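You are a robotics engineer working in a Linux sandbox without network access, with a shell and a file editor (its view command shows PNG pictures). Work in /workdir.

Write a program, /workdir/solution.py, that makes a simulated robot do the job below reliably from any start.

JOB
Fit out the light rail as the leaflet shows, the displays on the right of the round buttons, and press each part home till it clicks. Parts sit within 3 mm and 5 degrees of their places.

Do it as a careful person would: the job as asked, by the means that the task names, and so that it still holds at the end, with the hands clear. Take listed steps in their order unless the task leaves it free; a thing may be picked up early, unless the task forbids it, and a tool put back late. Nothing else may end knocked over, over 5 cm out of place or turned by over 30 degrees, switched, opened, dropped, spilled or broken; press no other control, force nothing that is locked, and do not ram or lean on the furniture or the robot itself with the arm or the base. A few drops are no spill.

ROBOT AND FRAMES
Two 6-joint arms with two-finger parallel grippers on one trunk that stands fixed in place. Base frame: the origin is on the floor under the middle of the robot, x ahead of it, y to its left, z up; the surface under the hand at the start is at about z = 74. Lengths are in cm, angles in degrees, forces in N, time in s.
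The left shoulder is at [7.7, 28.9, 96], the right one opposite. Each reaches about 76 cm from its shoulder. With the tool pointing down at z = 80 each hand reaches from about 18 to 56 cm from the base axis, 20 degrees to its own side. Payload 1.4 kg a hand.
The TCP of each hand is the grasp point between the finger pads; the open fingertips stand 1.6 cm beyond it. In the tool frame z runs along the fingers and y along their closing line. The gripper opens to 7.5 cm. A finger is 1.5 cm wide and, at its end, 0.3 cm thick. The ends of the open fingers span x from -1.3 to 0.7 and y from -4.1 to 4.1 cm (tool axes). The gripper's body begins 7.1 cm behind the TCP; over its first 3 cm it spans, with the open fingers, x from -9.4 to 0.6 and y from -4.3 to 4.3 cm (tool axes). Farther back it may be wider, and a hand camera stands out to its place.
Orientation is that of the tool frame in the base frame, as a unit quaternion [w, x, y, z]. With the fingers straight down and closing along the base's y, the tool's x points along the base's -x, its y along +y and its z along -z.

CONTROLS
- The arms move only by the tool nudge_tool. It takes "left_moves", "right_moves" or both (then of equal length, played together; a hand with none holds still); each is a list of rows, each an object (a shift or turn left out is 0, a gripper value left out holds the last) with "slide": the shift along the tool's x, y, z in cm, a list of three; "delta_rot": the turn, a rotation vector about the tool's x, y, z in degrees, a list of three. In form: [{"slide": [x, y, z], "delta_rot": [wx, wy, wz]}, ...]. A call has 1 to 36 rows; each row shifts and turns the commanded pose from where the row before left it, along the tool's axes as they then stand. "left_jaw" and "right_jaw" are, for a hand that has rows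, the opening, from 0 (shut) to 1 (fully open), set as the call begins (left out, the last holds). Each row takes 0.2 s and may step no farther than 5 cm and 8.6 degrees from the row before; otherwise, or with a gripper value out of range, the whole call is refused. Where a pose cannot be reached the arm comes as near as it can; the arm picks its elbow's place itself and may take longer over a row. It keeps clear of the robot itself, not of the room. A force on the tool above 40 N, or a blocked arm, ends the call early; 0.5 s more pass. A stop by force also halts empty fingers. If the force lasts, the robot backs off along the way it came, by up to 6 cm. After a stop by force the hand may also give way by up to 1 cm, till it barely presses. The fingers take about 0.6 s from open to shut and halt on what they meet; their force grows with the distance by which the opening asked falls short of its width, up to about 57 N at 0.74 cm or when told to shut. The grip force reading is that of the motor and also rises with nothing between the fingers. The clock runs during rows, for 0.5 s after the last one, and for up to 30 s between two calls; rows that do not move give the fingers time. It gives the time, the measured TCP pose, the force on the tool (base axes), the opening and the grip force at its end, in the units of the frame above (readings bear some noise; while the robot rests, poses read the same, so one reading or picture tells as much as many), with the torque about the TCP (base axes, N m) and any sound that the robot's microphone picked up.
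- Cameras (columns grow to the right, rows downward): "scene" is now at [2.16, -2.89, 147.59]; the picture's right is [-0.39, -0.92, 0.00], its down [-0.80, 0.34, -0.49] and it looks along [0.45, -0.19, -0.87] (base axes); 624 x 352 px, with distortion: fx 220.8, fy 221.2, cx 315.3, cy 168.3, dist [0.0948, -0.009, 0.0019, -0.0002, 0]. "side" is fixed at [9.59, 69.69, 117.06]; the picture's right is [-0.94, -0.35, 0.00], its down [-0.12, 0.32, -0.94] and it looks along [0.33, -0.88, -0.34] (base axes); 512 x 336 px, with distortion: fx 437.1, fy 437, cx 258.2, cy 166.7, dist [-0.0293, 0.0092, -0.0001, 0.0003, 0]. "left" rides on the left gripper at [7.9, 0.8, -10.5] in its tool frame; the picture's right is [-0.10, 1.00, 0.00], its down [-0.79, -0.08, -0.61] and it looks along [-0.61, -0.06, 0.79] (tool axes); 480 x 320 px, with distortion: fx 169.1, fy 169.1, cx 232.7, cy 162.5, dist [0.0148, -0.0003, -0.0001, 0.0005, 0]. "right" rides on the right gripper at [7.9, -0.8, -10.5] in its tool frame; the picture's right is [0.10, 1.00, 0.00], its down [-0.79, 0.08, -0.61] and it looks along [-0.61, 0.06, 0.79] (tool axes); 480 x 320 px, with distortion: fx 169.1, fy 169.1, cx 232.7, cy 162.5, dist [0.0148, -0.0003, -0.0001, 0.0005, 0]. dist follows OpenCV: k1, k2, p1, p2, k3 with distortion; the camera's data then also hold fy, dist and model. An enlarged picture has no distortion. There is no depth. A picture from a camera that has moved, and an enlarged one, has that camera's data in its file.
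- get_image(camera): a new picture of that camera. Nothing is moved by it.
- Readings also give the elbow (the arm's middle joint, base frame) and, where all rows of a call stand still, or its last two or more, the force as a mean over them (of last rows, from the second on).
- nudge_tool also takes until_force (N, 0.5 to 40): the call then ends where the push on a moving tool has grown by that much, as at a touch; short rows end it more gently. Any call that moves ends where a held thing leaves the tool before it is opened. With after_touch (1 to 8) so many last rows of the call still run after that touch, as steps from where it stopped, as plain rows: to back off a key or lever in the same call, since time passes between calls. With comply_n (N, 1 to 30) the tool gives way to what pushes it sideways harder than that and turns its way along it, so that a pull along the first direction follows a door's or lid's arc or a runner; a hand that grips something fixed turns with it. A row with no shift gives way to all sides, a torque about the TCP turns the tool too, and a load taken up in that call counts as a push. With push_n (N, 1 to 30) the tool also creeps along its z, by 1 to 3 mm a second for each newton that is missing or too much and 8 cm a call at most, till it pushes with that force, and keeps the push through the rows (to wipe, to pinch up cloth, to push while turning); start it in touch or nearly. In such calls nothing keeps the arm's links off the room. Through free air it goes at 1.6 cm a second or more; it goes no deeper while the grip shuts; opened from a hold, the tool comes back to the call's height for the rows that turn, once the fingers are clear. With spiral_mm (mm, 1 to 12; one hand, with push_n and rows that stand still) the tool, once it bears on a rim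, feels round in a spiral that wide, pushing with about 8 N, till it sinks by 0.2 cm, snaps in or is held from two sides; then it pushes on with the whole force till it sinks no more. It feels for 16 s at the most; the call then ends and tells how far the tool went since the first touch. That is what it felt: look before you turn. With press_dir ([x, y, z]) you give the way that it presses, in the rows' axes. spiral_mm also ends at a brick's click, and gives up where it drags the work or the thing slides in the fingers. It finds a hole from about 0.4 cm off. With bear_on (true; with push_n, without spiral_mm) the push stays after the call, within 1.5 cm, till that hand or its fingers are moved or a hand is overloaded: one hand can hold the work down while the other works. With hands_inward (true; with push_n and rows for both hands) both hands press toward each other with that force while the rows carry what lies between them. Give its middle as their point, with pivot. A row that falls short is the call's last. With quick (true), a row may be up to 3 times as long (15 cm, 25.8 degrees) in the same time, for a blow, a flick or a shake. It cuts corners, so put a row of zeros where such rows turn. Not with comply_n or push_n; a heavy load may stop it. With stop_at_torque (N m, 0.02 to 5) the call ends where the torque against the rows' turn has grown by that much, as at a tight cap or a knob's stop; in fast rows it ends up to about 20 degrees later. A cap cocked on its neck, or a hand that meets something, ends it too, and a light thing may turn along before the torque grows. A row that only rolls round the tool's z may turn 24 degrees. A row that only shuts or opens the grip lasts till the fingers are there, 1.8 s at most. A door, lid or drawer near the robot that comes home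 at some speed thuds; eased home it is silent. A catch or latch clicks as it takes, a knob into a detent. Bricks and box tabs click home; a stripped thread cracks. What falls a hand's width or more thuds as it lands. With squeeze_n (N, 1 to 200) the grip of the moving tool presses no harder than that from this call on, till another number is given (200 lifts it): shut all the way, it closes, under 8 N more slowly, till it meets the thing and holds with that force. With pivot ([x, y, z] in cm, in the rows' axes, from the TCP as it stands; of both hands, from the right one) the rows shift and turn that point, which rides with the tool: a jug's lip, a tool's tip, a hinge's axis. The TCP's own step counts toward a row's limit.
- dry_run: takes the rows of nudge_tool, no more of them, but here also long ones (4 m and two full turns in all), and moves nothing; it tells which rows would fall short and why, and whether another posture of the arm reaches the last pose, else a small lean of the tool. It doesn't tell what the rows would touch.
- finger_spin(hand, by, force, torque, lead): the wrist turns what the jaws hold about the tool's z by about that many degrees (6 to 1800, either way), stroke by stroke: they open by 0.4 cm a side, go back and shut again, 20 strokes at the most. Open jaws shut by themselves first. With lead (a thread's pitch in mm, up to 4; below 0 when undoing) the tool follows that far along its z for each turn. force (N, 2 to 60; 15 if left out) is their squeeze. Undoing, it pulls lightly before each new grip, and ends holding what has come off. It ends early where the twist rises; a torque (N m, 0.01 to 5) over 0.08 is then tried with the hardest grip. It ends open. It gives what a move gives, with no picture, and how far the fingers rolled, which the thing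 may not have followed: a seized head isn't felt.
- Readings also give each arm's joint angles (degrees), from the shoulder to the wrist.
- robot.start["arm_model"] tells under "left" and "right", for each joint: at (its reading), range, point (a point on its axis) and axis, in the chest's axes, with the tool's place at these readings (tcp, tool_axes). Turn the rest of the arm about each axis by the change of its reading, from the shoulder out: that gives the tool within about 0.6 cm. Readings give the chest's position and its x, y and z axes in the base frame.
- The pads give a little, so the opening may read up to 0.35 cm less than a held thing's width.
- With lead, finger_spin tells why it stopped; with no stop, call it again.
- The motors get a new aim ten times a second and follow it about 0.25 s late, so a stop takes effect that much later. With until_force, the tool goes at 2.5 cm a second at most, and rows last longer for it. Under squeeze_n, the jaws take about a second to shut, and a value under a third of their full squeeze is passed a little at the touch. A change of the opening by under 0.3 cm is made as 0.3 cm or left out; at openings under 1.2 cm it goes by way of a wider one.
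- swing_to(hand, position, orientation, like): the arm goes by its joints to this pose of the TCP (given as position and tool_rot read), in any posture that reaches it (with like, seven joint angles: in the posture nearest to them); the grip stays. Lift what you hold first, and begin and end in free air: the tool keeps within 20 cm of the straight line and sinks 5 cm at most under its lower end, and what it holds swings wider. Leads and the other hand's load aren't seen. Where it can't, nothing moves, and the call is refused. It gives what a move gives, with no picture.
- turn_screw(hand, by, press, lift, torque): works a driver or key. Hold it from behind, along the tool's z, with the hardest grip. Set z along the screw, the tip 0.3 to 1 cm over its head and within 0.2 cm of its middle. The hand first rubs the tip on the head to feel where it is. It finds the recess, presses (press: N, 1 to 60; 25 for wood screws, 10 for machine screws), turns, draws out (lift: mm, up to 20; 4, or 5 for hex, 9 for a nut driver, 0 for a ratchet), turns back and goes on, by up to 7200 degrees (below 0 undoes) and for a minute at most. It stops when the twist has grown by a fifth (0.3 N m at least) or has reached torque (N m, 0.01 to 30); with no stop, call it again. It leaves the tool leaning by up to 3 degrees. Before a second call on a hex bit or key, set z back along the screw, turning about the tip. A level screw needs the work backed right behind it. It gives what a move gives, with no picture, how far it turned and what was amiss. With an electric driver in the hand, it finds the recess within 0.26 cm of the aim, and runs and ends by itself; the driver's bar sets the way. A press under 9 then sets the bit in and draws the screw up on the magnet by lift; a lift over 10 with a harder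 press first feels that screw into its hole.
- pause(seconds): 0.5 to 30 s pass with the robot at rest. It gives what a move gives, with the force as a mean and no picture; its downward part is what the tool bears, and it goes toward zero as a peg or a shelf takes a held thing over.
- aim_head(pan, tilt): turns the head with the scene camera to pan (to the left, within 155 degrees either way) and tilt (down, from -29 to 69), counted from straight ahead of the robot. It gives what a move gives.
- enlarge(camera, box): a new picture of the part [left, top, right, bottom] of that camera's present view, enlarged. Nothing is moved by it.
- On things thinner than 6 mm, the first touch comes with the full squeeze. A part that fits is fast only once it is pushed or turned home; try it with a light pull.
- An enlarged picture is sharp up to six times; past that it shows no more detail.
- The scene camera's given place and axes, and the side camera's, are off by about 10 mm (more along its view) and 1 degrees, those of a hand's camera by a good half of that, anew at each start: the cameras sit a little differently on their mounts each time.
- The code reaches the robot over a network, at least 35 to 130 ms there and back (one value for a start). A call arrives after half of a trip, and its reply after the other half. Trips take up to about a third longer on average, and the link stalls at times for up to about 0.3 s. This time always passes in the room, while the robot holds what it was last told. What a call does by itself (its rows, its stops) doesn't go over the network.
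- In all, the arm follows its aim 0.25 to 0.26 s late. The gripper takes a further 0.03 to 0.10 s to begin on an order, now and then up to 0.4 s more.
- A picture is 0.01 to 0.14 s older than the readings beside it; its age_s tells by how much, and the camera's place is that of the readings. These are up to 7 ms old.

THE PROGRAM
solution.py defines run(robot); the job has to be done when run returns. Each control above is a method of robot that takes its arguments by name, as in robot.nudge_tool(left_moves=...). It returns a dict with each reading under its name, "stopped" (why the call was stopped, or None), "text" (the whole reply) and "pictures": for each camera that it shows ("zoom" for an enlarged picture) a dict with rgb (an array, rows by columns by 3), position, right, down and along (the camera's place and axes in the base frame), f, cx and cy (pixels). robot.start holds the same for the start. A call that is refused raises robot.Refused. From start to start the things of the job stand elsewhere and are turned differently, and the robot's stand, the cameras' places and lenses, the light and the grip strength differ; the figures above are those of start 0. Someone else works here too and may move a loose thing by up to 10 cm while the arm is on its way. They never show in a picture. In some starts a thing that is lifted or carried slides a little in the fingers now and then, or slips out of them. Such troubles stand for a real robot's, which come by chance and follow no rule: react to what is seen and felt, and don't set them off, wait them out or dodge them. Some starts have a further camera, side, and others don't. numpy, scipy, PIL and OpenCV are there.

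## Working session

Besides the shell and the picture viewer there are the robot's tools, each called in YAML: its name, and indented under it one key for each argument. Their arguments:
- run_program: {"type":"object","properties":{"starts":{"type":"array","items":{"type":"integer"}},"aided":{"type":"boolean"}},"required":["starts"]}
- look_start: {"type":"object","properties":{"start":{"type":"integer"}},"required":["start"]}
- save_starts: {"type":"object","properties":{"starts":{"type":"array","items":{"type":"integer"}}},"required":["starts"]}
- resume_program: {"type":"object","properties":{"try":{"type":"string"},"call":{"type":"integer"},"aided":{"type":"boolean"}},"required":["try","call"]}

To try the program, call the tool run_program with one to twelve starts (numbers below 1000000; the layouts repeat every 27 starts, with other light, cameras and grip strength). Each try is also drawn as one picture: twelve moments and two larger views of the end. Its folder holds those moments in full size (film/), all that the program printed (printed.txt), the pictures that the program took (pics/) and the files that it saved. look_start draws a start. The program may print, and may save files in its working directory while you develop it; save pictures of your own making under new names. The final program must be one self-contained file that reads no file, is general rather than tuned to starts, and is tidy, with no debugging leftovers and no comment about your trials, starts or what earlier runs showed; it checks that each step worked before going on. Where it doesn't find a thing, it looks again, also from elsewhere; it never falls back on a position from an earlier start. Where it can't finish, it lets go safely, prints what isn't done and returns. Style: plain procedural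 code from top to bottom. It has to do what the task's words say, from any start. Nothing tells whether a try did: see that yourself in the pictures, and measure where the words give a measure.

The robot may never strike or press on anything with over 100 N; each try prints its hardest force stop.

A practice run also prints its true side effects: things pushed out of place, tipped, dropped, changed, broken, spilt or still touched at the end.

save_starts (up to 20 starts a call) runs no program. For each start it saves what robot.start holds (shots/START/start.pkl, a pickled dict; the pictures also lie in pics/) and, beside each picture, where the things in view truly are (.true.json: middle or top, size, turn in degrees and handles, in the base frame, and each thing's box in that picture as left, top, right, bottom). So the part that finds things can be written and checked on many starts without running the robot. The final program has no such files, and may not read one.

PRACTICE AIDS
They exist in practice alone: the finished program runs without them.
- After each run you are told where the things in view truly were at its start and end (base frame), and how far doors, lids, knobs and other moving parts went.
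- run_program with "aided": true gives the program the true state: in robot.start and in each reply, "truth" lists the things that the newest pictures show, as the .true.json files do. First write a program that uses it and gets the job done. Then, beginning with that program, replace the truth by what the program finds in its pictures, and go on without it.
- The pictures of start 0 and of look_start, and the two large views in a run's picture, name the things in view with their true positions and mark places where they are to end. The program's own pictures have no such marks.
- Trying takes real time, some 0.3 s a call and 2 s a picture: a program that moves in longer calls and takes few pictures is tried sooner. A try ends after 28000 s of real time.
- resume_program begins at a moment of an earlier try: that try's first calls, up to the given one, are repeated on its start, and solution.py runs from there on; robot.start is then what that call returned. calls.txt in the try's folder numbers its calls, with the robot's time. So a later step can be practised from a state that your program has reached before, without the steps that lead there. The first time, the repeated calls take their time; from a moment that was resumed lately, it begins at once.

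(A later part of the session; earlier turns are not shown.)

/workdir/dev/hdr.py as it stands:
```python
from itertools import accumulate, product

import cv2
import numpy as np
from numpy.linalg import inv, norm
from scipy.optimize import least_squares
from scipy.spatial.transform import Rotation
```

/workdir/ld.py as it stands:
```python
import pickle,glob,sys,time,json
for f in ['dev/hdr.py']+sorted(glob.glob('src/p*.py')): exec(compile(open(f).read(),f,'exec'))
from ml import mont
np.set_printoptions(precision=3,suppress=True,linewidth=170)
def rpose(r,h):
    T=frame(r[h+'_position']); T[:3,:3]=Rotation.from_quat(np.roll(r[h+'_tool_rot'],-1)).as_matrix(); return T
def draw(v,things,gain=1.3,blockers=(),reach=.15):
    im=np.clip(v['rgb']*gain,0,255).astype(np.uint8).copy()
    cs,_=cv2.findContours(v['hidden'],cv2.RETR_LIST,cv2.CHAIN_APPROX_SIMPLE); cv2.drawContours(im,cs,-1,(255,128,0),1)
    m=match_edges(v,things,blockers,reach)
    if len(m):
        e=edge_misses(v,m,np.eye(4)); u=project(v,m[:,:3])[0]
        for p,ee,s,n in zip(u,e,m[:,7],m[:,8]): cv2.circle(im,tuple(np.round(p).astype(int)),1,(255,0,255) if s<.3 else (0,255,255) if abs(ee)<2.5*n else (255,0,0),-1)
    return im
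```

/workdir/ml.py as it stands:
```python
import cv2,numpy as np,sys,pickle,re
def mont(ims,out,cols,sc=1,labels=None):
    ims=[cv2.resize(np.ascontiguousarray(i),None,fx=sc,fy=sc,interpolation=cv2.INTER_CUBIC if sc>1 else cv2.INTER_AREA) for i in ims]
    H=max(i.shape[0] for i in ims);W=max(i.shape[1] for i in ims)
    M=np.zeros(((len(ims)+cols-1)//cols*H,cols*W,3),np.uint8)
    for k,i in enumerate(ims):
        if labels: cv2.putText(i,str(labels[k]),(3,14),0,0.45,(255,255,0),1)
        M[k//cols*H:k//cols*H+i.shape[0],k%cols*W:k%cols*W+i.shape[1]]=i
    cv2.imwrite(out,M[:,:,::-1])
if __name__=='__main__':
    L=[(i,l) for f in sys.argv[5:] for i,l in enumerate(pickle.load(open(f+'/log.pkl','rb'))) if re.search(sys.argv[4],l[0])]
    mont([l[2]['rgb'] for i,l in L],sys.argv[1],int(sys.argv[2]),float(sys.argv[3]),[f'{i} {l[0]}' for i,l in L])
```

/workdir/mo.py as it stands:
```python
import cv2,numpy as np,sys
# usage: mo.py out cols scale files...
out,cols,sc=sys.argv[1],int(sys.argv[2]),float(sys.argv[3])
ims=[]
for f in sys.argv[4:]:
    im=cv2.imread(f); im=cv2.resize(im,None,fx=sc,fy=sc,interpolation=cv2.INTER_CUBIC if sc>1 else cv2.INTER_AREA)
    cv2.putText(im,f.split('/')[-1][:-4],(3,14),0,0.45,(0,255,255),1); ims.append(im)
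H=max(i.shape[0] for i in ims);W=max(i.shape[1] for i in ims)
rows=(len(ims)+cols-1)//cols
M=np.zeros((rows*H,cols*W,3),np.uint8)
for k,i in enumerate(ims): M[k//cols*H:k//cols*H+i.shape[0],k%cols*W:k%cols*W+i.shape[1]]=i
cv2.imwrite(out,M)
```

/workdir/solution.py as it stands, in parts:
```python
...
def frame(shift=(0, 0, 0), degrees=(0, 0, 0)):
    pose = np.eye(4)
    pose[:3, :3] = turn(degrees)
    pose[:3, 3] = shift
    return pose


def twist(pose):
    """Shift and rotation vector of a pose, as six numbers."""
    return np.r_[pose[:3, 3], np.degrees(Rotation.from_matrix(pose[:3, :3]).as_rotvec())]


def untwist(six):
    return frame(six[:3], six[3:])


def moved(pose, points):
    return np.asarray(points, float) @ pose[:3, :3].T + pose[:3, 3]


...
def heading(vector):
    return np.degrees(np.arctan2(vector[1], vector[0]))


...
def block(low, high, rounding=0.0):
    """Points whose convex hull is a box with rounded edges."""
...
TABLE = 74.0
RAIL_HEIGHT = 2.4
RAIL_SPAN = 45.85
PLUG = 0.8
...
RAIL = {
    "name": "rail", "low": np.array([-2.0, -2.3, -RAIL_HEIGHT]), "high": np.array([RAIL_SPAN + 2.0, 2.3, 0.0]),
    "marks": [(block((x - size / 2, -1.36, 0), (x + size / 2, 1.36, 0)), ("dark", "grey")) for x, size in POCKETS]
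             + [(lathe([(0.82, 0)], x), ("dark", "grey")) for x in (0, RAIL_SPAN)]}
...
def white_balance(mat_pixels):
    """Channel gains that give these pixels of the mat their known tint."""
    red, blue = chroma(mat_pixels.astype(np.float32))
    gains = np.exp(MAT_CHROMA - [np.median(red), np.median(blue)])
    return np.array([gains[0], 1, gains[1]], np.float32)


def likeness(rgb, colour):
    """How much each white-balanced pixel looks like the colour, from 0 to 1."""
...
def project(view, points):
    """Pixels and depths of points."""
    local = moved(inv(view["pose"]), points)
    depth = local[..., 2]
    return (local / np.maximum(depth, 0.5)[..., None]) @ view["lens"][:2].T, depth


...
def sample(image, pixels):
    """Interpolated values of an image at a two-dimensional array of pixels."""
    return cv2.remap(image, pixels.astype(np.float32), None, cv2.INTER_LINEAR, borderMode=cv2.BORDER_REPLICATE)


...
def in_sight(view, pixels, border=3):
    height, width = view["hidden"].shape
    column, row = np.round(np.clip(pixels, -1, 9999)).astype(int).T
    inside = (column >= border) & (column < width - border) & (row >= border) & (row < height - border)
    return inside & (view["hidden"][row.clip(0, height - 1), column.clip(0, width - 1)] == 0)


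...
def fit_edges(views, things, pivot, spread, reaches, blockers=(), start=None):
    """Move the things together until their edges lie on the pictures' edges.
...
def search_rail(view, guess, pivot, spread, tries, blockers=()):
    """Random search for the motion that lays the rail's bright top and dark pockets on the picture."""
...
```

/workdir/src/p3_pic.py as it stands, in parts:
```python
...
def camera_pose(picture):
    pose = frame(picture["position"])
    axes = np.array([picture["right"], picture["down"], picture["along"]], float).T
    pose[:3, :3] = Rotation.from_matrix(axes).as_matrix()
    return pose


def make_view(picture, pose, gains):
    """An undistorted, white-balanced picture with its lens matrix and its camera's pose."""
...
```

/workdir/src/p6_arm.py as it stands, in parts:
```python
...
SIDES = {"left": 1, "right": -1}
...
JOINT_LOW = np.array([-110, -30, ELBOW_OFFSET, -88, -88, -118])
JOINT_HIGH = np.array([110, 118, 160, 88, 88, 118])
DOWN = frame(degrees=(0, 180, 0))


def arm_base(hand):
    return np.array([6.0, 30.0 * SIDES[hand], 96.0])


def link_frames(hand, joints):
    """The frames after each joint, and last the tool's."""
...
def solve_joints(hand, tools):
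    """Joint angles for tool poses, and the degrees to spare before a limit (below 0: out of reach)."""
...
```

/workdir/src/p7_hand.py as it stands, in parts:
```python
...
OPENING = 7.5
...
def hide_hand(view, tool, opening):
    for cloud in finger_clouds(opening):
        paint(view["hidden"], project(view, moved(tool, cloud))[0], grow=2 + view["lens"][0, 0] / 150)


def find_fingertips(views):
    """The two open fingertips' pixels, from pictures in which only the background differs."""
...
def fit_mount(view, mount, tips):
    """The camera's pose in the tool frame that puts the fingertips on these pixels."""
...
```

```bash
cd /workdir; cat > t2.py <<'EOF'
from ld import *
for st in (0,10):
    L=pickle.load(open(f'runs/005_start{st}/log.pkl','rb'))
    print([(e[0],e[1]) for e in L[:10]])
    wide=L[0][2]; print({k:v for k,v in wide.items() if k!='rgb'})
    tiles=[e[2] for e in L[1:7]]
    print([(round(t['f']),round(t['cx']),round(t['cy'])) for t in tiles])
    v=make_view(wide,camera_pose(wide),np.ones(3,np.float32))
    cv2.imwrite(f'v/w{st}.png',cv2.resize(np.clip(v['rgb'],0,255).astype(np.uint8)[...,::-1],None,fx=2,fy=2))
T=L[0][4]; T=T['things'] if isinstance(T,dict) else T
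for t in T: print(t)
EOF
OMP_NUM_THREADS=1 python t2.py; python mo.py v/a.png 1 1 v/w0.png v/w10.png; cat t1.py
```

```text
[('all', 'scene'), ('tile', 'scene'), ('tile', 'scene'), ('tile', 'scene'), ('tile', 'scene'), ('tile', 'scene'), ('tile', 'scene'), ('light module', 'left'), ('light module z', 'left'), ('light module', 'left')]
{'position': array([  3.43,  -0.7 , 148.31]), 'right': array([-0.086, -0.996,  0.   ]), 'down': array([-0.817,  0.071, -0.572]), 'along': array([ 0.57 , -0.049, -0.82 ]), 'f': 220.8, 'cx': 315.3, 'cy': 168.3, 'fy': 221.2, 'dist': array([ 0.095, -0.009,  0.002, -0.   ,  0.   ]), 'model': 'radial', 'age_s': 0.018}
[(893, 669, -21), (893, 266, 13), (892, -121, 41), (884, 628, 216), (884, 294, 236), (884, -28, 259)]
[('all', 'scene'), ('tile', 'scene'), ('tile', 'scene'), ('tile', 'scene'), ('tile', 'scene'), ('tile', 'scene'), ('tile', 'scene'), ('end terminator', 'left'), ('end terminator z', 'left'), ('zone controller', 'left')]
{'position': array([  3.43,  -0.7 , 148.32]), 'right': array([-0.086, -0.996,  0.   ]), 'down': array([-0.817,  0.071, -0.572]), 'along': array([ 0.57 , -0.049, -0.82 ]), 'f': 220.1, 'cx': 315.3, 'cy': 168.3, 'fy': 220.5, 'dist': array([ 0.095, -0.009,  0.002, -0.   ,  0.   ]), 'model': 'radial', 'age_s': 0.033}
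[(890, 665, -21), (890, 266, 13), (890, -117, 41), (881, 628, 216), (882, 294, 236), (882, -28, 259)]
{'name': 'end terminator', 'centre': [30.8, 4.6, 75.0], 'size': [2.1, 2.1, 3.0], 'yaw': -82.0, 'tilt': 90, 'foot_top_z': [74.0, 76.1]}
{'name': 'zone controller', 'centre': [28.8, 13.3, 75.6], 'size': [6.0, 4.0, 3.2], 'yaw': -40.0, 'tilt': 0, 'foot_top_z': [74.0, 77.2]}
{'name': 'light module', 'centre': [50.6, -36.3, 75.3], 'size': [6.6, 4.0, 2.6], 'yaw': -159.0, 'tilt': 0, 'foot_top_z': [74.0, 76.6]}
{'name': 'blank cover', 'centre': [67.8, -33.9, 75.1], 'size': [3.0, 4.0, 2.2], 'yaw': 159.0, 'tilt': 0, 'foot_top_z': [74.0, 76.2]}
{'name': 'light module', 'centre': [44.4, 35.9, 75.3], 'size': [6.6, 4.0, 2.6], 'yaw': 78.0, 'tilt': 0, 'foot_top_z': [74.0, 76.6]}
{'name': 'blank cover', 'centre': [61.7, -8.8, 75.1], 'size': [3.0, 4.0, 2.2], 'yaw': 140.0, 'tilt': 0, 'foot_top_z': [74.0, 76.2]}
{'name': 'light module', 'centre': [54.3, -23.1, 75.3], 'size': [6.6, 4.0, 2.6], 'yaw': -25.0, 'tilt': 0, 'foot_top_z': [74.0, 76.6]}
{'name': 'blank cover', 'centre': [37.7, 6.3, 75.1], 'size': [3.0, 4.0, 2.2], 'yaw': -151.0, 'tilt': 0, 'foot_top_z': [74.0, 76.2]}
{'name': 'light module', 'centre': [58.8, 40.8, 75.3], 'size': [6.6, 4.0, 2.6], 'yaw': 35.0, 'tilt': 0, 'foot_top_z': [74.0, 76.6]}
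{'name': 'end terminator', 'centre': [55.3, 20.9, 75.0], 'size': [2.1, 2.1, 3.0], 'yaw': -53.0, 'tilt': 90, 'foot_top_z': [74.0, 76.1]}
{'name': 'beacon', 'centre': [59.8, 12.5, 75.5], 'size': [3.1, 3.1, 4.3], 'yaw': -57.0, 'tilt': 90, 'foot_top_z': [74.0, 77.1]}
from ld import *
SH={'zone controller':[CONTROLLER],'blank cover':[COVER],'end terminator':[TERMINATOR],'beacon':[BEACON],'light module':MODULES}
ims=[]
for st in (0,2,10,16):
    L=pickle.load(open(f'runs/005_start{st}/log.pkl','rb'));s=pickle.load(open(f'shots/{st}/start.pkl','rb'))
    for i,(tag,h,p,r,tr) in enumerate(L):
        if not tag.endswith(' z'):continue
        name=tag[:-2];tr=tr['things'] if isinstance(tr,dict) else tr
        c=[t for t in tr if t['name']==name and norm(np.array(t['centre'][:2])-r[h+'_position'][:2])<1]
        if not c: continue
        t=c[0]; v=make_view(p,camera_pose(p),white_balance(p['rgb'])); t0=time.time()
        ms=[(m,sh) for sh in SH[name] for m in [locate_part([v],sh,np.array(t['centre']),3,[],1.)] if m]
        if not ms: print(st,i,name,'NONE'); continue
        m,sh=max(ms,key=lambda x:x[0]['score']); T=m['pose']
        yaw=heading(T[:3,2 if sh['round'] else 0]); dy=wrapped(yaw-t['yaw']); dy=wrapped(2*dy)/2 if sh is COVER else dy
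        print(st,i,sh['name'],middle(sh,T)-t['centre'],round(dy,1),round(T[2,2],2),round(float(m['quality']),2),round(m['share'],2),round(time.time()-t0,2))
        if sh in (COVER,TERMINATOR) if False else sh is COVER or sh is TERMINATOR or sh is CONTROLLER: ims.append(draw(v,[(sh,T)],1.6)[20:300,100:380])
mont(ims,'v/a.png',7,.95)
```

View /workdir/v/a.png

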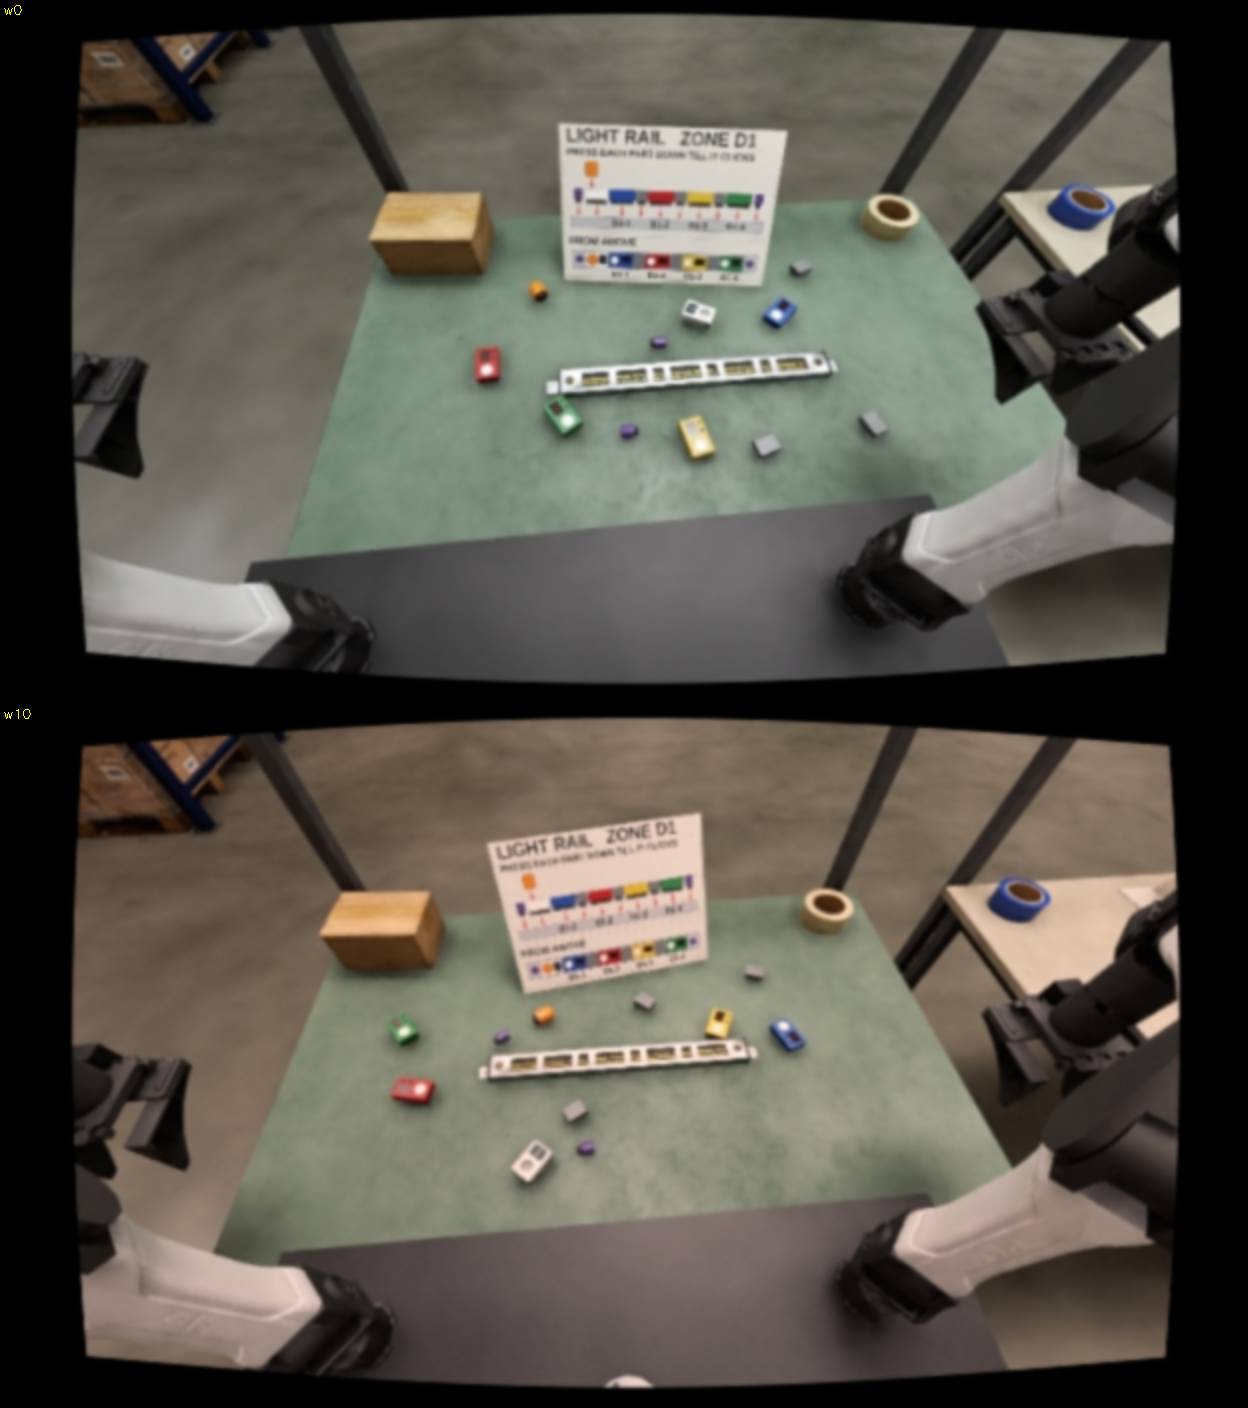

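```bash
cd /workdir; cat >> src/p6_arm.py <<'EOF'
def joint_loads(hand, joints):
    """Torque of the arm's own weight on each joint, in N m."""
    links = link_frames(hand, joints)
    weights = [(link, moved(links[link], centre), [0, 0, -0.0981 * mass]) for link, mass, centre in MASSES]
    return np.array([sum(np.cross(centre - links[joint][:3, 3], weight) for link, centre, weight in weights if link >= joint)
                     @ links[joint][:3, axis] for joint, axis in enumerate((2, 1, 1, 1, 0, 2))])


def posture(hand, read):
    """What bent_pose needs to know of a tool pose as it is read."""
    joints = solve_joints(hand, read)[0]
    return hand, joints, joint_loads(hand, joints), inv(link_frames(hand, joints)[-1]) @ read


def stand_error(errors):
    return frame(WORK_CENTRE + errors[:3], errors[3:6]) @ frame(-WORK_CENTRE)


def bent_pose(errors, hand, joints, loads, rest):
    """Where the tool truly is, given the errors of the stand, the joints' zeros, their give and the flange."""
    bent = joints + errors[6:12] + errors[12:18] * loads
    return stand_error(errors) @ link_frames(hand, bent)[-1] @ rest @ untwist(errors[18:])


EOF
python - <<'EOF'
p='/workdir/src/p6_arm.py'; s=open(p).read()
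s=s.replace('''DOWN = frame(degrees=(0, 180, 0))
''','''DOWN = frame(degrees=(0, 180, 0))
MASSES = [(1, 1.5, (0, 0, 13)), (2, 1.0, (12, 0, 5)), (3, 0.45, (4, 0, -5)), (4, 0.4, (0, 0, -1)), (6, 0.7, (-3.5, 0, -9))]
WORK_CENTRE = np.array([45.0, 0, TABLE + RAIL_HEIGHT])
ERROR_MEANS = np.r_[np.zeros(12), 0, 0.04, 0.1, 0.5, 0.9, 0, np.zeros(6)]
ERROR_SPREADS = np.r_[[2] * 3, [1.5] * 3, 2, 2, 2, 3, 2.5, 2.5, 0.01, 0.1, 0.15, 0.5, 0.6, 0.6, [0.1] * 3, [0.4] * 3]
''')
open(p,'w').write(s)
p='/workdir/src/p7_hand.py'; s=open(p).read()
s+='''def hand_spheres(opening):
    """Centres and radii, in the tool frame, of spheres that fill the fingers, gripper, camera and wrist."""
    spheres = [(8.7, 0, -11.5, 2.6), (4, 0, -11, 1.8), (-4.4, 0, -11, 4.2), (-4.4, 0, -16.6, 4.5), (-4.4, 0, -23, 5)]
    spheres += [(x, y, -7.8, 2.2) for x in (-7.7, -4.4, -1.1) for y in (-2.8, 0, 2.8)]
    for z, back, radius in ((1.4, -1.3, 0.2), (0.6, -1.9, 0.28), (-0.4, -2.7, 0.4), (-1.5, -3.6, 0.55),
                            (-3.2, -6.4, 0.95), (-5.0, -9.2, 1.4)):
        spheres += [(x, side * (opening / 2 + radius), z, radius)
                    for x in np.linspace(back + radius, 0.7 - radius, 4) for side in (-1, 1)]
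    return np.array(spheres)


def part_spheres(shape, pose):
    points = moved(pose, block(shape["low"] - [0, 0, PLUG], shape["high"]))
    points = np.vstack([points, (points[:4] + points[4:]) / 2])
    return np.c_[points, np.zeros(len(points))]


def clearance(tools, spheres, things, floor=TABLE):
    """For each tool pose, the least gap between the spheres and the things or the floor."""
    centres = spheres[:, :3] @ tools[:, :3, :3].transpose(0, 2, 1) + tools[:, None, :3, 3]
    gaps = centres[..., 2] - floor
    for shape, pose in things:
        local = moved(inv(pose), centres.reshape(-1, 3)).reshape(centres.shape)
        gaps = np.minimum(gaps, norm(local - local.clip(shape["low"], shape["high"]), axis=-1))
    return (gaps - spheres[:, 3]).min(axis=1)


'''
open(p,'w').write(s)
EOF
cat > src/p8_move.py <<'EOF'
# ---------------------------------------------------------------- moving the arms
# The dict cell holds all that is known: the last reading, each arm's calibration and the things' poses.

ROW_CM, ROW_DEGREES, MOST_ROWS = 3.5, 7.5, 36


def read_pose(cell, hand):
    pose = frame(cell["reading"][hand + "_position"])
    pose[:3, :3] = Rotation.from_quat(np.roll(cell["reading"][hand + "_tool_rot"], -1)).as_matrix()
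    return pose


def jaw_width(cell, hand):
    return cell["reading"][hand + "_gripper_width"]


def as_true(cell, hand, read):
    return bent_pose(cell[hand]["errors"], *posture(hand, read))


def as_read(cell, hand, true):
    read = true
    for _ in range(4):
        read = read @ inv(as_true(cell, hand, read)) @ true
    return read


def tool_pose(cell, hand):
    return as_true(cell, hand, read_pose(cell, hand))


def reach_margin(cell, hand, tools):
    """Degrees that the joints have to spare at these true tool poses."""
    return solve_joints(hand, inv(stand_error(cell[hand]["errors"])) @ tools)[1]


def fixed_things(cell):
    return [(RAIL, cell["rail"])] + cell["fitted"]


def loose_things(cell, but=None):
    return [cell["leaflet"]] + [(part["shape"], part["pose"]) for part in cell["loose"] if part is not but]


def nudge(cell, hand, steps, **options):
    """Run steps, given as motions in the tool frame. Returns whether they ran without a stop."""
    rows = [{"slide": six[:3].tolist(), "delta_rot": six[3:].tolist()} for six in map(twist, steps)]
    for first in range(0, len(rows), MOST_ROWS):
        cell["reading"] = cell["robot"].nudge_tool(**{hand + "_moves": rows[first:first + MOST_ROWS]}, **options)
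        if cell["reading"]["stopped"]:
            return False
    return True


def straight(motion, stride):
    """Steps of at most stride that make up a motion along a straight line."""
    six = twist(motion)
    count = int(max(norm(six[:3]) / stride, norm(six[3:]) / ROW_DEGREES)) + 1
    return [inv(untwist(six * k / count)) @ untwist(six * (k + 1) / count) for k in range(count)]


def move(cell, hand, goal, stride=1.5, tolerance=None):
    """Go straight to a true pose; with a tolerance, make up for what the arm falls short."""
    read = as_read(cell, hand, goal)
    for _ in range(3):
        if not nudge(cell, hand, straight(inv(read_pose(cell, hand)) @ read, stride)):
            return False
        if tolerance is None or norm((read_pose(cell, hand) - read)[:3, 3]) < tolerance:
            break
    return True


def set_jaws(cell, hand, width):
    nudge(cell, hand, [np.eye(4)] * 2, **{hand + "_jaw": float(np.clip(width / OPENING, 0, 1))})


def travel(cell, hand, goal, load=None):
    """Go by the joints to a true pose, in an arc just high enough to clear everything."""
    first, last = (solve_joints(hand, pose)[0] for pose in (read_pose(cell, hand), as_read(cell, hand, goal)))
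    spheres = hand_spheres(jaw_width(cell, hand))
    spheres = spheres if load is None else np.vstack([spheres, part_spheres(*load)])
    phase = np.linspace(0, np.pi, 12 + int(np.abs(last - first).max() / 3))
    level = first + np.outer((1 - np.cos(phase)) / 2, last.clip(JOINT_LOW, JOINT_HIGH) - first)
    errors = [inv(pose) @ as_true(cell, hand, pose) for pose in (link_frames(hand, joints)[-1] for joints in level)]
    for lift in range(0, 42, 3):
        path = [link_frames(hand, joints)[-1] for joints in level - np.outer(np.sin(phase), [0, lift, 0, 0, 0, 0])]
        gaps = clearance(np.matmul(path, errors), spheres, fixed_things(cell) + loose_things(cell))
        wanted = np.minimum(np.interp(phase, [0, np.pi], gaps[[0, -1]]) - 0.2 + 2 * np.sin(phase), 2)
        if np.all(gaps >= wanted):
            break
    corners = [read_pose(cell, hand)]
    for pose, following in zip(path[1:], path[2:]):
        if len(straight(inv(corners[-1]) @ following, ROW_CM)) > 1:
            corners.append(pose)
    legs = [inv(start) @ end for start, end in zip(corners, corners[1:] + path[-1:])]
    return nudge(cell, hand, [step for leg in legs for step in straight(leg, ROW_CM)])


def parking_pose(hand):
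    return frame((12, 52 * SIDES[hand], 100), (0, 0, 75 * SIDES[hand])) @ DOWN


def park(cell, hand):
    """Take a hand out of the other's way and out of the scene camera's view."""
    goal = parking_pose(hand)
    if norm((read_pose(cell, hand) - goal)[:3, 3]) < 3:
        return
    if cell["rail"] is not None:
        travel(cell, hand, as_true(cell, hand, goal))
    else:
        orientation = np.roll(Rotation.from_matrix(goal[:3, :3]).as_quat(), 1)
        cell["reading"] = cell["robot"].swing_to(hand=hand, position=goal[:3, 3].tolist(), orientation=orientation.tolist())


def make_way(cell, hand):
    for other in SIDES:
        if other != hand:
            park(cell, other)


EOF
cat > src/p9_survey.py <<'EOF'
# ---------------------------------------------------------------- surveying the bench

def mat_pixels(view):
    """Pixels of the middle of the bench, most of which show the mat."""
    pixels = project(view, [(x, y, TABLE) for x in np.arange(28, 62, 0.5) for y in np.arange(-40, 35, 0.5)])[0]
    return sample(view["rgb"], pixels[in_sight(view, pixels)][None])


def balanced_gains(picture, pose):
    return white_balance(mat_pixels(make_view(picture, pose, np.ones(3, np.float32))))


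def scene_views(cell, zoom=4):
    """The scene camera's view, and a sharper one of the bench that is joined from enlarged pictures."""
    picture = cell["robot"].get_image(camera="scene")["pictures"]["scene"]
    pose = cell["scene error"] @ camera_pose(picture)
    gains = balanced_gains(picture, pose)
    wide = make_view(picture, pose, gains)
    size = np.array(wide["hidden"].shape[::-1]) // zoom
    corner = np.round(project(wide, WORK_CENTRE - [1, 8, 0])[0] - size * [1.4, 0.95]).astype(int)
    warp = np.array([[zoom, 0, -zoom * corner[0]], [0, zoom, -zoom * corner[1]], [0, 0, 1.0]])
    extent = tuple(int(pixels) for pixels in zoom * size * [2.8, 1.9])
    blurred = cv2.warpAffine(wide["rgb"], warp[:2], extent)
    sharp = {"rgb": blurred.copy(), "lens": warp @ wide["lens"], "pose": pose, "hidden": np.zeros(extent[::-1], np.uint8)}
    for place in product(range(3), range(2)):
        start = corner + np.round(0.9 * size * place).astype(int)
        reply = cell["robot"].enlarge(camera="scene", box=np.r_[start, start + size].tolist())
        tile = make_view(reply["pictures"]["zoom"], pose, gains)
        onto = (sharp["lens"] @ inv(tile["lens"]))[:2]
        rgb = cv2.warpAffine(tile["rgb"], onto, extent)
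        filled = cv2.warpAffine(np.ones(tile["hidden"].shape, np.float32), onto, extent) > 0.999
        sharp["rgb"][filled] = rgb[filled] * np.median((blurred[filled] + 1) / (rgb[filled] + 1), axis=0)
    return wide, sharp


def find_rail(cell, wide, sharp):
    """Find the rail, and take its being level on the table to correct the scene camera."""
    pivot = frame(WORK_CENTRE, (0, 0, -90))
    guess = pivot @ frame((-RAIL_SPAN / 2, 0, 0))
    for spread, tries in (([14, 8, 1, 0.01, 0.01, 8], 50000), ([16, 10, 1.5, 0.01, 0.01, 30], 300000)):
        rough = search_rail(wide, guess, pivot, np.array(spread), tries) @ guess
        fit = fit_edges([sharp], [(RAIL, rough)], rough @ frame((RAIL_SPAN / 2, 0, 0)),
                        np.array([1, 1, 1, 0.1, 1, 2]), (0.8, 0.5, 0.3, 0.25))
        if fit["share"] > 0.65:
            seen = fit["motion"] @ rough
            cell["rail"] = frame((*seen[:2, 3], TABLE + RAIL_HEIGHT), (0, 0, heading(seen[:, 0])))
            cell["scene error"] = cell["rail"] @ inv(seen)
            sharp["pose"] = cell["scene error"] @ sharp["pose"]
            return True
    return False


def largest_blob(mask):
    _, labels, stats, _ = cv2.connectedComponentsWithStats(np.uint8(mask))
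    return (labels == np.argmax(np.r_[0, stats[1:, cv2.CC_STAT_AREA]])) & (labels > 0)


def find_leaflet(cell, wide, sharp):
    """Note the leaflet as an obstacle, and return its corners in space."""
    mat = np.median(mat_pixels(wide)[..., 2])
    paper = (likeness(wide["rgb"], "white") > 0.5) & (wide["rgb"][..., 2] > 1.45 * mat)
    return paper


def survey(cell):
    pass


EOF
cat > src/pa_cal.py <<'EOF'
# ---------------------------------------------------------------- looking with the hands

# Distance along the rail from the hand's own end, roll, outward lean, sideways lean and stand-off.
CALIBRATION_VIEWS = [(12, 0, 10, 0, 16), (5, 50, 0, 0, 12), (15, 85, 15, 20, 11), (30, 0, 35, 0, 13),
                     (22, -50, 20, 0, 11), (8, -85, 5, -20, 11), (10, -10, -10, 10, 11), (20, 20, 25, -15, 14)]
FINGERTIP_BOX = [113, 40, 353, 200]


def take_picture(cell, hand, box=None):
    if box is None:
        return cell["robot"].get_image(camera=hand)["pictures"][hand]
    return cell["robot"].enlarge(camera=hand, box=box)["pictures"]["zoom"]


def hand_view(cell, hand, picture):
    tool = tool_pose(cell, hand)
    view = make_view(picture, tool @ cell[hand]["mount"], cell[hand]["gains"])
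    hide_hand(view, tool, jaw_width(cell, hand))
    return view


def look(cell, hand, centre=None, zoom=2):
    """The hand camera's whole view, or an enlarged one around a point."""
    if centre is None:
        return hand_view(cell, hand, take_picture(cell, hand))
    whole = hand_view(cell, hand, cell["robot"].start["pictures"][hand])
    size = np.array(whole["hidden"].shape[::-1])
    start = np.clip(project(whole, centre)[0] - size / zoom / 2, 0, size - size / zoom)
    return hand_view(cell, hand, take_picture(cell, hand, np.r_[start, start + size / zoom].astype(int).tolist()))


def learn(cell, hand, view, fit, pivot):
    """Refit the arm's errors to all its sightings of the rail, this one included."""
    arm = cell[hand]
    doubt = inv(fit["information"] + 1e-3 * np.eye(6)) + np.diag(np.square([0.08] * 3 + [0.3] * 3))
    arm["sightings"].append((posture(hand, read_pose(cell, hand)), inv(pivot) @ inv(fit["motion"]) @ view["pose"],
                             pivot, np.linalg.cholesky(inv(doubt)).T))
    refit_errors(arm)


def refit_errors(arm):
    def misses(scaled):
        errors = ERROR_MEANS + ERROR_SPREADS * scaled
        return np.concatenate([scaled] + [weight @ twist(camera @ inv(bent_pose(errors, *stance) @ arm["mount"]) @ pivot)
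                                          for stance, camera, pivot, weight in arm["sightings"]])

    best = least_squares(misses, (arm["errors"] - ERROR_MEANS) / ERROR_SPREADS, method="lm", xtol=1e-2, ftol=1e-2)
    arm["errors"] = ERROR_MEANS + ERROR_SPREADS * best.x


def calibrate(cell, hand):
    """Look at the rail from several sides to learn where the hand, its camera and its fingertips truly are."""
    arm, close_ups = cell[hand], []
    make_way(cell, hand)
    for along, roll, outward, sideways, distance in CALIBRATION_VIEWS:
        pivot = cell["rail"] @ frame((along if hand == "left" else RAIL_SPAN - along, 0, 0))
        facing = frame(pivot[:3, 3], (0, 0, heading(pivot[:3, 3] - arm_base(hand))))
        tool = facing @ frame(degrees=(sideways, -outward, 0)) @ frame((0, 0, distance), (0, 0, roll)) @ DOWN
        if reach_margin(cell, hand, tool) < 4 or len(arm["sightings"]) == 6:
            continue
        travel(cell, hand, tool)
        picture = take_picture(cell, hand)
        if not close_ups:
            arm["gains"] = balanced_gains(picture, tool_pose(cell, hand) @ arm["mount"])
        views = [hand_view(cell, hand, picture), hand_view(cell, hand, take_picture(cell, hand, FINGERTIP_BOX))]
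        close_ups.append(views[1])
        rough = search_rail(views[0], cell["rail"], tool @ frame((0, 0, -15)), np.array([1.2] * 3 + [2.5] * 3), 10000)
        fit = fit_edges(views, [(RAIL, cell["rail"])], pivot, np.array([5] * 3 + [10] * 3), (0.6, 0.3, 0.15, 0.12), start=rough)
        trace("cal", hand, fit["share"], twist(inv(pivot) @ fit["motion"] @ pivot))
        if fit["share"] > 0.72:
            learn(cell, hand, views[0], fit, pivot)
    if len(arm["sightings"]) < 3:
        return False
    tips = find_fingertips(close_ups)
    if len(tips) == 2:
        arm["mount"] = fit_mount(close_ups[0], arm["mount"], tips)
        refit_errors(arm)
    return len(tips) == 2


def new_cell(robot):
    cell = {"robot": robot, "reading": robot.start, "scene error": np.eye(4), "rail": None, "leaflet": None,
            "loose": [], "fitted": []}
    for hand in SIDES:
        mount = inv(read_pose(cell, hand)) @ camera_pose(robot.start["pictures"][hand])
        cell[hand] = {"mount": mount, "gains": np.ones(3, np.float32), "errors": ERROR_MEANS, "sightings": []}
    return cell


EOF
cat > dev/wrap.py <<'EOF'


import pickle as _pk, sys as _sys, time as _time, traceback as _tb, zlib as _zl
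np.set_printoptions(precision=2, suppress=True, linewidth=200)
_LOG = []
_OUT = []


def trace(*a):
    _OUT.append(f"[{len(_LOG)}] " + " ".join(f"{x:.2f}" if isinstance(x, (float, np.floating)) else str(x) for x in a))


class _Rec:
    def __init__(s, r):
        s._r = r; s.start = r.start; s.Refused = r.Refused

    def __getattr__(s, n):
        def f(**k):
            try:
                x = getattr(s._r, n)(**k)
            except s._r.Refused as e:
                _LOG.append((n, k, str(e))); trace("REFUSED", n, e); raise
            _LOG.append((n, k, x))
            if x.get("stopped"): trace("STOP", n, x["stopped"])
            for key in x:
                if "sound" in key or "heard" in key: trace("SOUND", x[key])
            return x
        return f


_run = run


def run(robot):
    t0 = _time.process_time()
    try:
        _run(_Rec(robot))
    except Exception:
        _OUT.append(_tb.format_exc()); print(_tb.format_exc()[-600:])
    trace("cpu", _time.process_time() - t0)
    open("out.txt", "w").write("\n".join(_OUT) + "\n")
    _pk.dump((robot.start, _LOG), open("log.pkl", "wb"))
EOF
cat > mk.sh <<'EOF'
#!/bin/bash
# usage: mk.sh [extra main]  -> development build
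cd /workdir; (cat dev/hdr.py; echo; echo; cat src/p*.py $1 dev/wrap.py) > solution.py; python -m py_compile solution.py
EOF
chmod +x mk.sh
cat > dev/e3.py <<'EOF'
def run(robot):
    cell = new_cell(robot)
    for hand in SIDES:
        park(cell, hand)
    cell["reading"] = robot.aim_head(pan=-5, tilt=55)
    wide, sharp = scene_views(cell)
    trace(find_rail(cell, wide, sharp), twist(cell["rail"]))
EOF
./mk.sh dev/e3.py; df -h /workdir | tail -1; du -sh runs
```

```text
/dev/vda        252G  2.2G   79G   3% /
613M	runs
```

run_program:
  starts: [3,5,6,7,8,9,11,12]
  aided: true

```text
start 3: the program ran to its end; ended at 5 s after 10 calls; force stops 0; side effects: none; picture: runs/007_start3/film.png
truly, at the start (base frame, cm): end terminator middle [39.6, 21.8, 75.0], turned 124.0 degrees; zone controller middle [33.6, 13.0, 75.6], turned 62.0 degrees; light module middle [62.8, -46.4, 75.3], turned -16.0 degrees; blank cover middle [29.4, -22.5, 75.1], turned 58.0 degrees; light module middle [60.3, 8.9, 75.3], turned 80.0 degrees; blank cover middle [73.9, -44.7, 75.1], turned -5.0 degrees; light module middle [31.9, -13.0, 75.3], turned -155.0 degrees; blank cover middle [50.3, -9.1, 75.1], turned -157.0 degrees; light module middle [46.9, 16.3, 75.3], turned -70.0 degrees; end terminator middle [47.1, 7.2, 75.0], turned 78.0 degrees; beacon middle [53.6, 18.1, 75.5], turned 112.0 degrees
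truly, at the end (base frame, cm): end terminator middle [39.6, 21.8, 75.0], turned 124.0 degrees; zone controller middle [33.6, 13.0, 75.6], turned 62.0 degrees; light module middle [62.8, -46.4, 75.3], turned -16.0 degrees; blank cover middle [29.4, -22.5, 75.1], turned 58.0 degrees; light module middle [60.3, 8.9, 75.3], turned 80.0 degrees; blank cover middle [73.9, -44.7, 75.1], turned -5.0 degrees; light module middle [31.9, -13.0, 75.3], turned -155.0 degrees; blank cover middle [50.3, -9.1, 75.1], turned -157.0 degrees; light module middle [46.9, 16.3, 75.3], turned -70.0 degrees; end terminator middle [47.1, 7.2, 75.0], turned 78.0 degrees; beacon middle [53.6, 18.1, 75.5], turned 112.0 degrees

start 5: the program ran to its end; ended at 5 s after 10 calls; force stops 0; side effects: none; picture: runs/007_start5/film.png
truly, at the start (base frame, cm): end terminator middle [56.1, 36.9, 75.0], turned -52.0 degrees; zone controller middle [61.2, -23.8, 75.6], turned 105.0 degrees; light module middle [52.4, -37.6, 75.3], turned 155.0 degrees; blank cover middle [70.7, -36.3, 75.1], turned 21.0 degrees; light module middle [60.8, 15.4, 75.3], turned 113.0 degrees; blank cover middle [61.3, -10.7, 75.1], turned -134.0 degrees; light module middle [51.7, -52.1, 75.3], turned 23.0 degrees; blank cover middle [25.4, -27.8, 75.1], turned -92.0 degrees; light module middle [39.5, 17.7, 75.3], turned 47.0 degrees; end terminator middle [43.5, -0.5, 75.0], turned 146.0 degrees; beacon middle [48.3, 23.5, 75.5], turned 89.0 degrees
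truly, at the end (base frame, cm): end terminator middle [56.1, 36.9, 75.0], turned -52.0 degrees; zone controller middle [61.2, -23.8, 75.6], turned 105.0 degrees; light module middle [52.4, -37.6, 75.3], turned 155.0 degrees; blank cover middle [70.7, -36.3, 75.1], turned 21.0 degrees; light module middle [60.8, 15.4, 75.3], turned 113.0 degrees; blank cover middle [61.3, -10.7, 75.1], turned -134.0 degrees; light module middle [51.7, -52.1, 75.3], turned 23.0 degrees; blank cover middle [25.4, -27.8, 75.1], turned -92.0 degrees; light module middle [39.5, 17.7, 75.3], turned 47.0 degrees; end terminator middle [43.5, -0.5, 75.0], turned 146.0 degrees; beacon middle [48.3, 23.5, 75.5], turned 89.0 degrees

start 6: the program ran to its end; ended at 5 s after 10 calls; force stops 0; side effects: none; picture: runs/007_start6/film.png
truly, at the start (base frame, cm): end terminator middle [41.5, 8.5, 75.0], turned 3.0 degrees; zone controller middle [56.4, -4.5, 75.6], turned 115.0 degrees; light module middle [58.7, -51.1, 75.3], turned 88.0 degrees; blank cover middle [35.2, -56.2, 75.1], turned -72.0 degrees; light module middle [29.9, 10.6, 75.3], turned -13.0 degrees; blank cover middle [57.1, -36.1, 75.1], turned 180.0 degrees; light module middle [36.6, -15.9, 75.3], turned 105.0 degrees; blank cover middle [56.7, -25.7, 75.1], turned -148.0 degrees; light module middle [69.7, 14.5, 75.3], turned -71.0 degrees; end terminator middle [54.3, 2.1, 75.0], turned -13.0 degrees; beacon middle [53.8, -12.5, 75.5], turned -58.0 degrees
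truly, at the end (base frame, cm): end terminator middle [41.5, 8.5, 75.0], turned 3.0 degrees; zone controller middle [56.4, -4.5, 75.6], turned 115.0 degrees; light module middle [58.7, -51.1, 75.3], turned 88.0 degrees; blank cover middle [35.2, -56.2, 75.1], turned -72.0 degrees; light module middle [29.9, 10.6, 75.3], turned -13.0 degrees; blank cover middle [57.1, -36.1, 75.1], turned 180.0 degrees; light module middle [36.6, -15.9, 75.3], turned 105.0 degrees; blank cover middle [56.7, -25.7, 75.1], turned -148.0 degrees; light module middle [69.7, 14.5, 75.3], turned -71.0 degrees; end terminator middle [54.3, 2.1, 75.0], turned -13.0 degrees; beacon middle [53.8, -12.5, 75.5], turned -58.0 degrees

start 7: the program ran to its end; ended at 5 s after 10 calls; force stops 0; side effects: none; picture: runs/007_start7/film.png
truly, at the start (base frame, cm): end terminator middle [49.3, -13.8, 75.0], turned 108.0 degrees; zone controller middle [78.3, 20.0, 75.6], turned -124.0 degrees; light module middle [50.6, -54.9, 75.3], turned -38.0 degrees; blank cover middle [64.9, -19.4, 75.1], turned 8.0 degrees; light module middle [51.2, 35.5, 75.3], turned -96.0 degrees; blank cover middle [45.4, -30.1, 75.1], turned 45.0 degrees; light module middle [44.2, -21.6, 75.3], turned -69.0 degrees; blank cover middle [49.4, -37.4, 75.1], turned -158.0 degrees; light module middle [64.0, -8.0, 75.3], turned 104.0 degrees; end terminator middle [64.7, 10.4, 75.0], turned -89.0 degrees; beacon middle [46.7, 9.7, 75.5], turned -23.0 degrees
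truly, at the end (base frame, cm): end terminator middle [49.3, -13.8, 75.0], turned 108.0 degrees; zone controller middle [78.3, 20.0, 75.6], turned -124.0 degrees; light module middle [50.6, -54.9, 75.3], turned -38.0 degrees; blank cover middle [64.9, -19.4, 75.1], turned 8.0 degrees; light module middle [51.2, 35.5, 75.3], turned -96.0 degrees; blank cover middle [45.4, -30.1, 75.1], turned 45.0 degrees; light module middle [44.2, -21.6, 75.3], turned -69.0 degrees; blank cover middle [49.4, -37.4, 75.1], turned -158.0 degrees; light module middle [64.0, -8.0, 75.3], turned 104.0 degrees; end terminator middle [64.7, 10.4, 75.0], turned -89.0 degrees; beacon middle [46.7, 9.7, 75.5], turned -23.0 degrees

start 8: the program ran to its end; ended at 5 s after 10 calls; force stops 0; side effects: none; picture: runs/007_start8/film.png
truly, at the start (base frame, cm): end terminator middle [72.0, 32.5, 75.0], turned -126.0 degrees; zone controller middle [55.9, 9.7, 75.6], turned 174.0 degrees; light module middle [32.0, -21.8, 75.3], turned -51.0 degrees; blank cover middle [52.5, -21.8, 75.1], turned 8.0 degrees; light module middle [36.6, 25.1, 75.3], turned 125.0 degrees; blank cover middle [62.7, -31.7, 75.1], turned -148.0 degrees; light module middle [39.5, -7.2, 75.3], turned -91.0 degrees; blank cover middle [54.5, -4.0, 75.1], turned 156.0 degrees; light module middle [68.7, 42.1, 75.3], turned 39.0 degrees; end terminator middle [63.1, 29.5, 75.0], turned -73.0 degrees; beacon middle [50.0, 37.4, 75.5], turned -78.0 degrees
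truly, at the end (base frame, cm): end terminator middle [72.0, 32.5, 75.0], turned -126.0 degrees; zone controller middle [55.9, 9.7, 75.6], turned 174.0 degrees; light module middle [32.0, -21.8, 75.3], turned -51.0 degrees; blank cover middle [52.5, -21.8, 75.1], turned 8.0 degrees; light module middle [36.6, 25.1, 75.3], turned 125.0 degrees; blank cover middle [62.7, -31.7, 75.1], turned -148.0 degrees; light module middle [39.5, -7.2, 75.3], turned -91.0 degrees; blank cover middle [54.5, -4.0, 75.1], turned 156.0 degrees; light module middle [68.7, 42.1, 75.3], turned 39.0 degrees; end terminator middle [63.1, 29.5, 75.0], turned -73.0 degrees; beacon middle [50.0, 37.4, 75.5], turned -78.0 degrees

start 9: the program ran to its end; ended at 5 s after 10 calls; force stops 0; side effects: none; picture: runs/007_start9/film.png
truly, at the start (base frame, cm): end terminator middle [55.4, 2.5, 75.0], turned -116.0 degrees; zone controller middle [63.1, -5.6, 75.6], turned 69.0 degrees; light module middle [54.4, -15.3, 75.3], turned 62.0 degrees; blank cover middle [49.3, -48.4, 75.1], turned 45.0 degrees; light module middle [62.1, 34.7, 75.3], turned -113.0 degrees; blank cover middle [33.6, -38.9, 75.1], turned -24.0 degrees; light module middle [56.1, -34.6, 75.3], turned 112.0 degrees; blank cover middle [31.3, -17.9, 75.1], turned 68.0 degrees; light module middle [53.7, 21.4, 75.3], turned 83.0 degrees; end terminator middle [38.9, 13.1, 75.0], turned -170.0 degrees; beacon middle [38.3, 23.1, 75.5], turned -32.0 degrees
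truly, at the end (base frame, cm): end terminator middle [55.4, 2.5, 75.0], turned -116.0 degrees; zone controller middle [63.1, -5.6, 75.6], turned 69.0 degrees; light module middle [54.4, -15.3, 75.3], turned 62.0 degrees; blank cover middle [49.3, -48.4, 75.1], turned 45.0 degrees; light module middle [62.1, 34.7, 75.3], turned -113.0 degrees; blank cover middle [33.6, -38.9, 75.1], turned -24.0 degrees; light module middle [56.1, -34.6, 75.3], turned 112.0 degrees; blank cover middle [31.3, -17.9, 75.1], turned 68.0 degrees; light module middle [53.7, 21.4, 75.3], turned 83.0 degrees; end terminator middle [38.9, 13.1, 75.0], turned -170.0 degrees; beacon middle [38.3, 23.1, 75.5], turned -32.0 degrees

start 11: the program ran to its end; ended at 5 s after 10 calls; force stops 0; side effects: none; picture: runs/007_start11/film.png
truly, at the start (base frame, cm): end terminator middle [49.7, 32.8, 75.0], turned -6.0 degrees; zone controller middle [55.0, 3.9, 75.6], turned -121.0 degrees; light module middle [43.4, -36.6, 75.3], turned -129.0 degrees; blank cover middle [54.6, -23.0, 75.1], turned -101.0 degrees; light module middle [36.1, 45.4, 75.3], turned 94.0 degrees; blank cover middle [74.7, -28.6, 75.1], turned 113.0 degrees; light module middle [61.3, -45.8, 75.3], turned 133.0 degrees; blank cover middle [42.0, 14.7, 75.1], turned 154.0 degrees; light module middle [32.1, 17.3, 75.3], turned -26.0 degrees; end terminator middle [51.0, 23.7, 75.0], turned -10.0 degrees; beacon middle [67.8, 34.8, 75.5], turned 109.0 degrees
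truly, at the end (base frame, cm): end terminator middle [49.7, 32.8, 75.0], turned -6.0 degrees; zone controller middle [55.0, 3.9, 75.6], turned -121.0 degrees; light module middle [43.4, -36.6, 75.3], turned -129.0 degrees; blank cover middle [54.6, -23.0, 75.1], turned -101.0 degrees; light module middle [36.1, 45.4, 75.3], turned 94.0 degrees; blank cover middle [74.7, -28.6, 75.1], turned 113.0 degrees; light module middle [61.3, -45.8, 75.3], turned 133.0 degrees; blank cover middle [42.0, 14.7, 75.1], turned 154.0 degrees; light module middle [32.1, 17.3, 75.3], turned -26.0 degrees; end terminator middle [51.0, 23.7, 75.0], turned -10.0 degrees; beacon middle [67.8, 34.8, 75.5], turned 109.0 degrees

start 12: the program ran to its end; ended at 6 s after 10 calls; force stops 0; side effects: none; picture: runs/007_start12/film.png
truly, at the start (base frame, cm): end terminator middle [38.8, 18.8, 75.0], turned 27.0 degrees; zone controller middle [56.3, -1.6, 75.6], turned -69.0 degrees; light module middle [60.4, -25.0, 75.3], turned 89.0 degrees; blank cover middle [66.1, -45.8, 75.1], turned 5.0 degrees; light module middle [57.4, 26.0, 75.3], turned -12.0 degrees; blank cover middle [71.6, -28.4, 75.1], turned -58.0 degrees; light module middle [54.1, -13.4, 75.3], turned -79.0 degrees; blank cover middle [31.6, -35.3, 75.1], turned 165.0 degrees; light module middle [54.1, 13.8, 75.3], turned -163.0 degrees; end terminator middle [41.8, 29.8, 75.0], turned 72.0 degrees; beacon middle [36.6, -4.7, 75.5], turned -21.0 degrees
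truly, at the end (base frame, cm): end terminator middle [38.8, 18.8, 75.0], turned 27.0 degrees; zone controller middle [56.3, -1.6, 75.6], turned -69.0 degrees; light module middle [60.4, -25.0, 75.3], turned 89.0 degrees; blank cover middle [66.1, -45.8, 75.1], turned 5.0 degrees; light module middle [57.4, 26.0, 75.3], turned -12.0 degrees; blank cover middle [71.6, -28.4, 75.1], turned -58.0 degrees; light module middle [54.1, -13.4, 75.3], turned -79.0 degrees; blank cover middle [31.6, -35.3, 75.1], turned 165.0 degrees; light module middle [54.1, 13.8, 75.3], turned -163.0 degrees; end terminator middle [41.8, 29.8, 75.0], turned 72.0 degrees; beacon middle [36.6, -4.7, 75.5], turned -21.0 degrees
```

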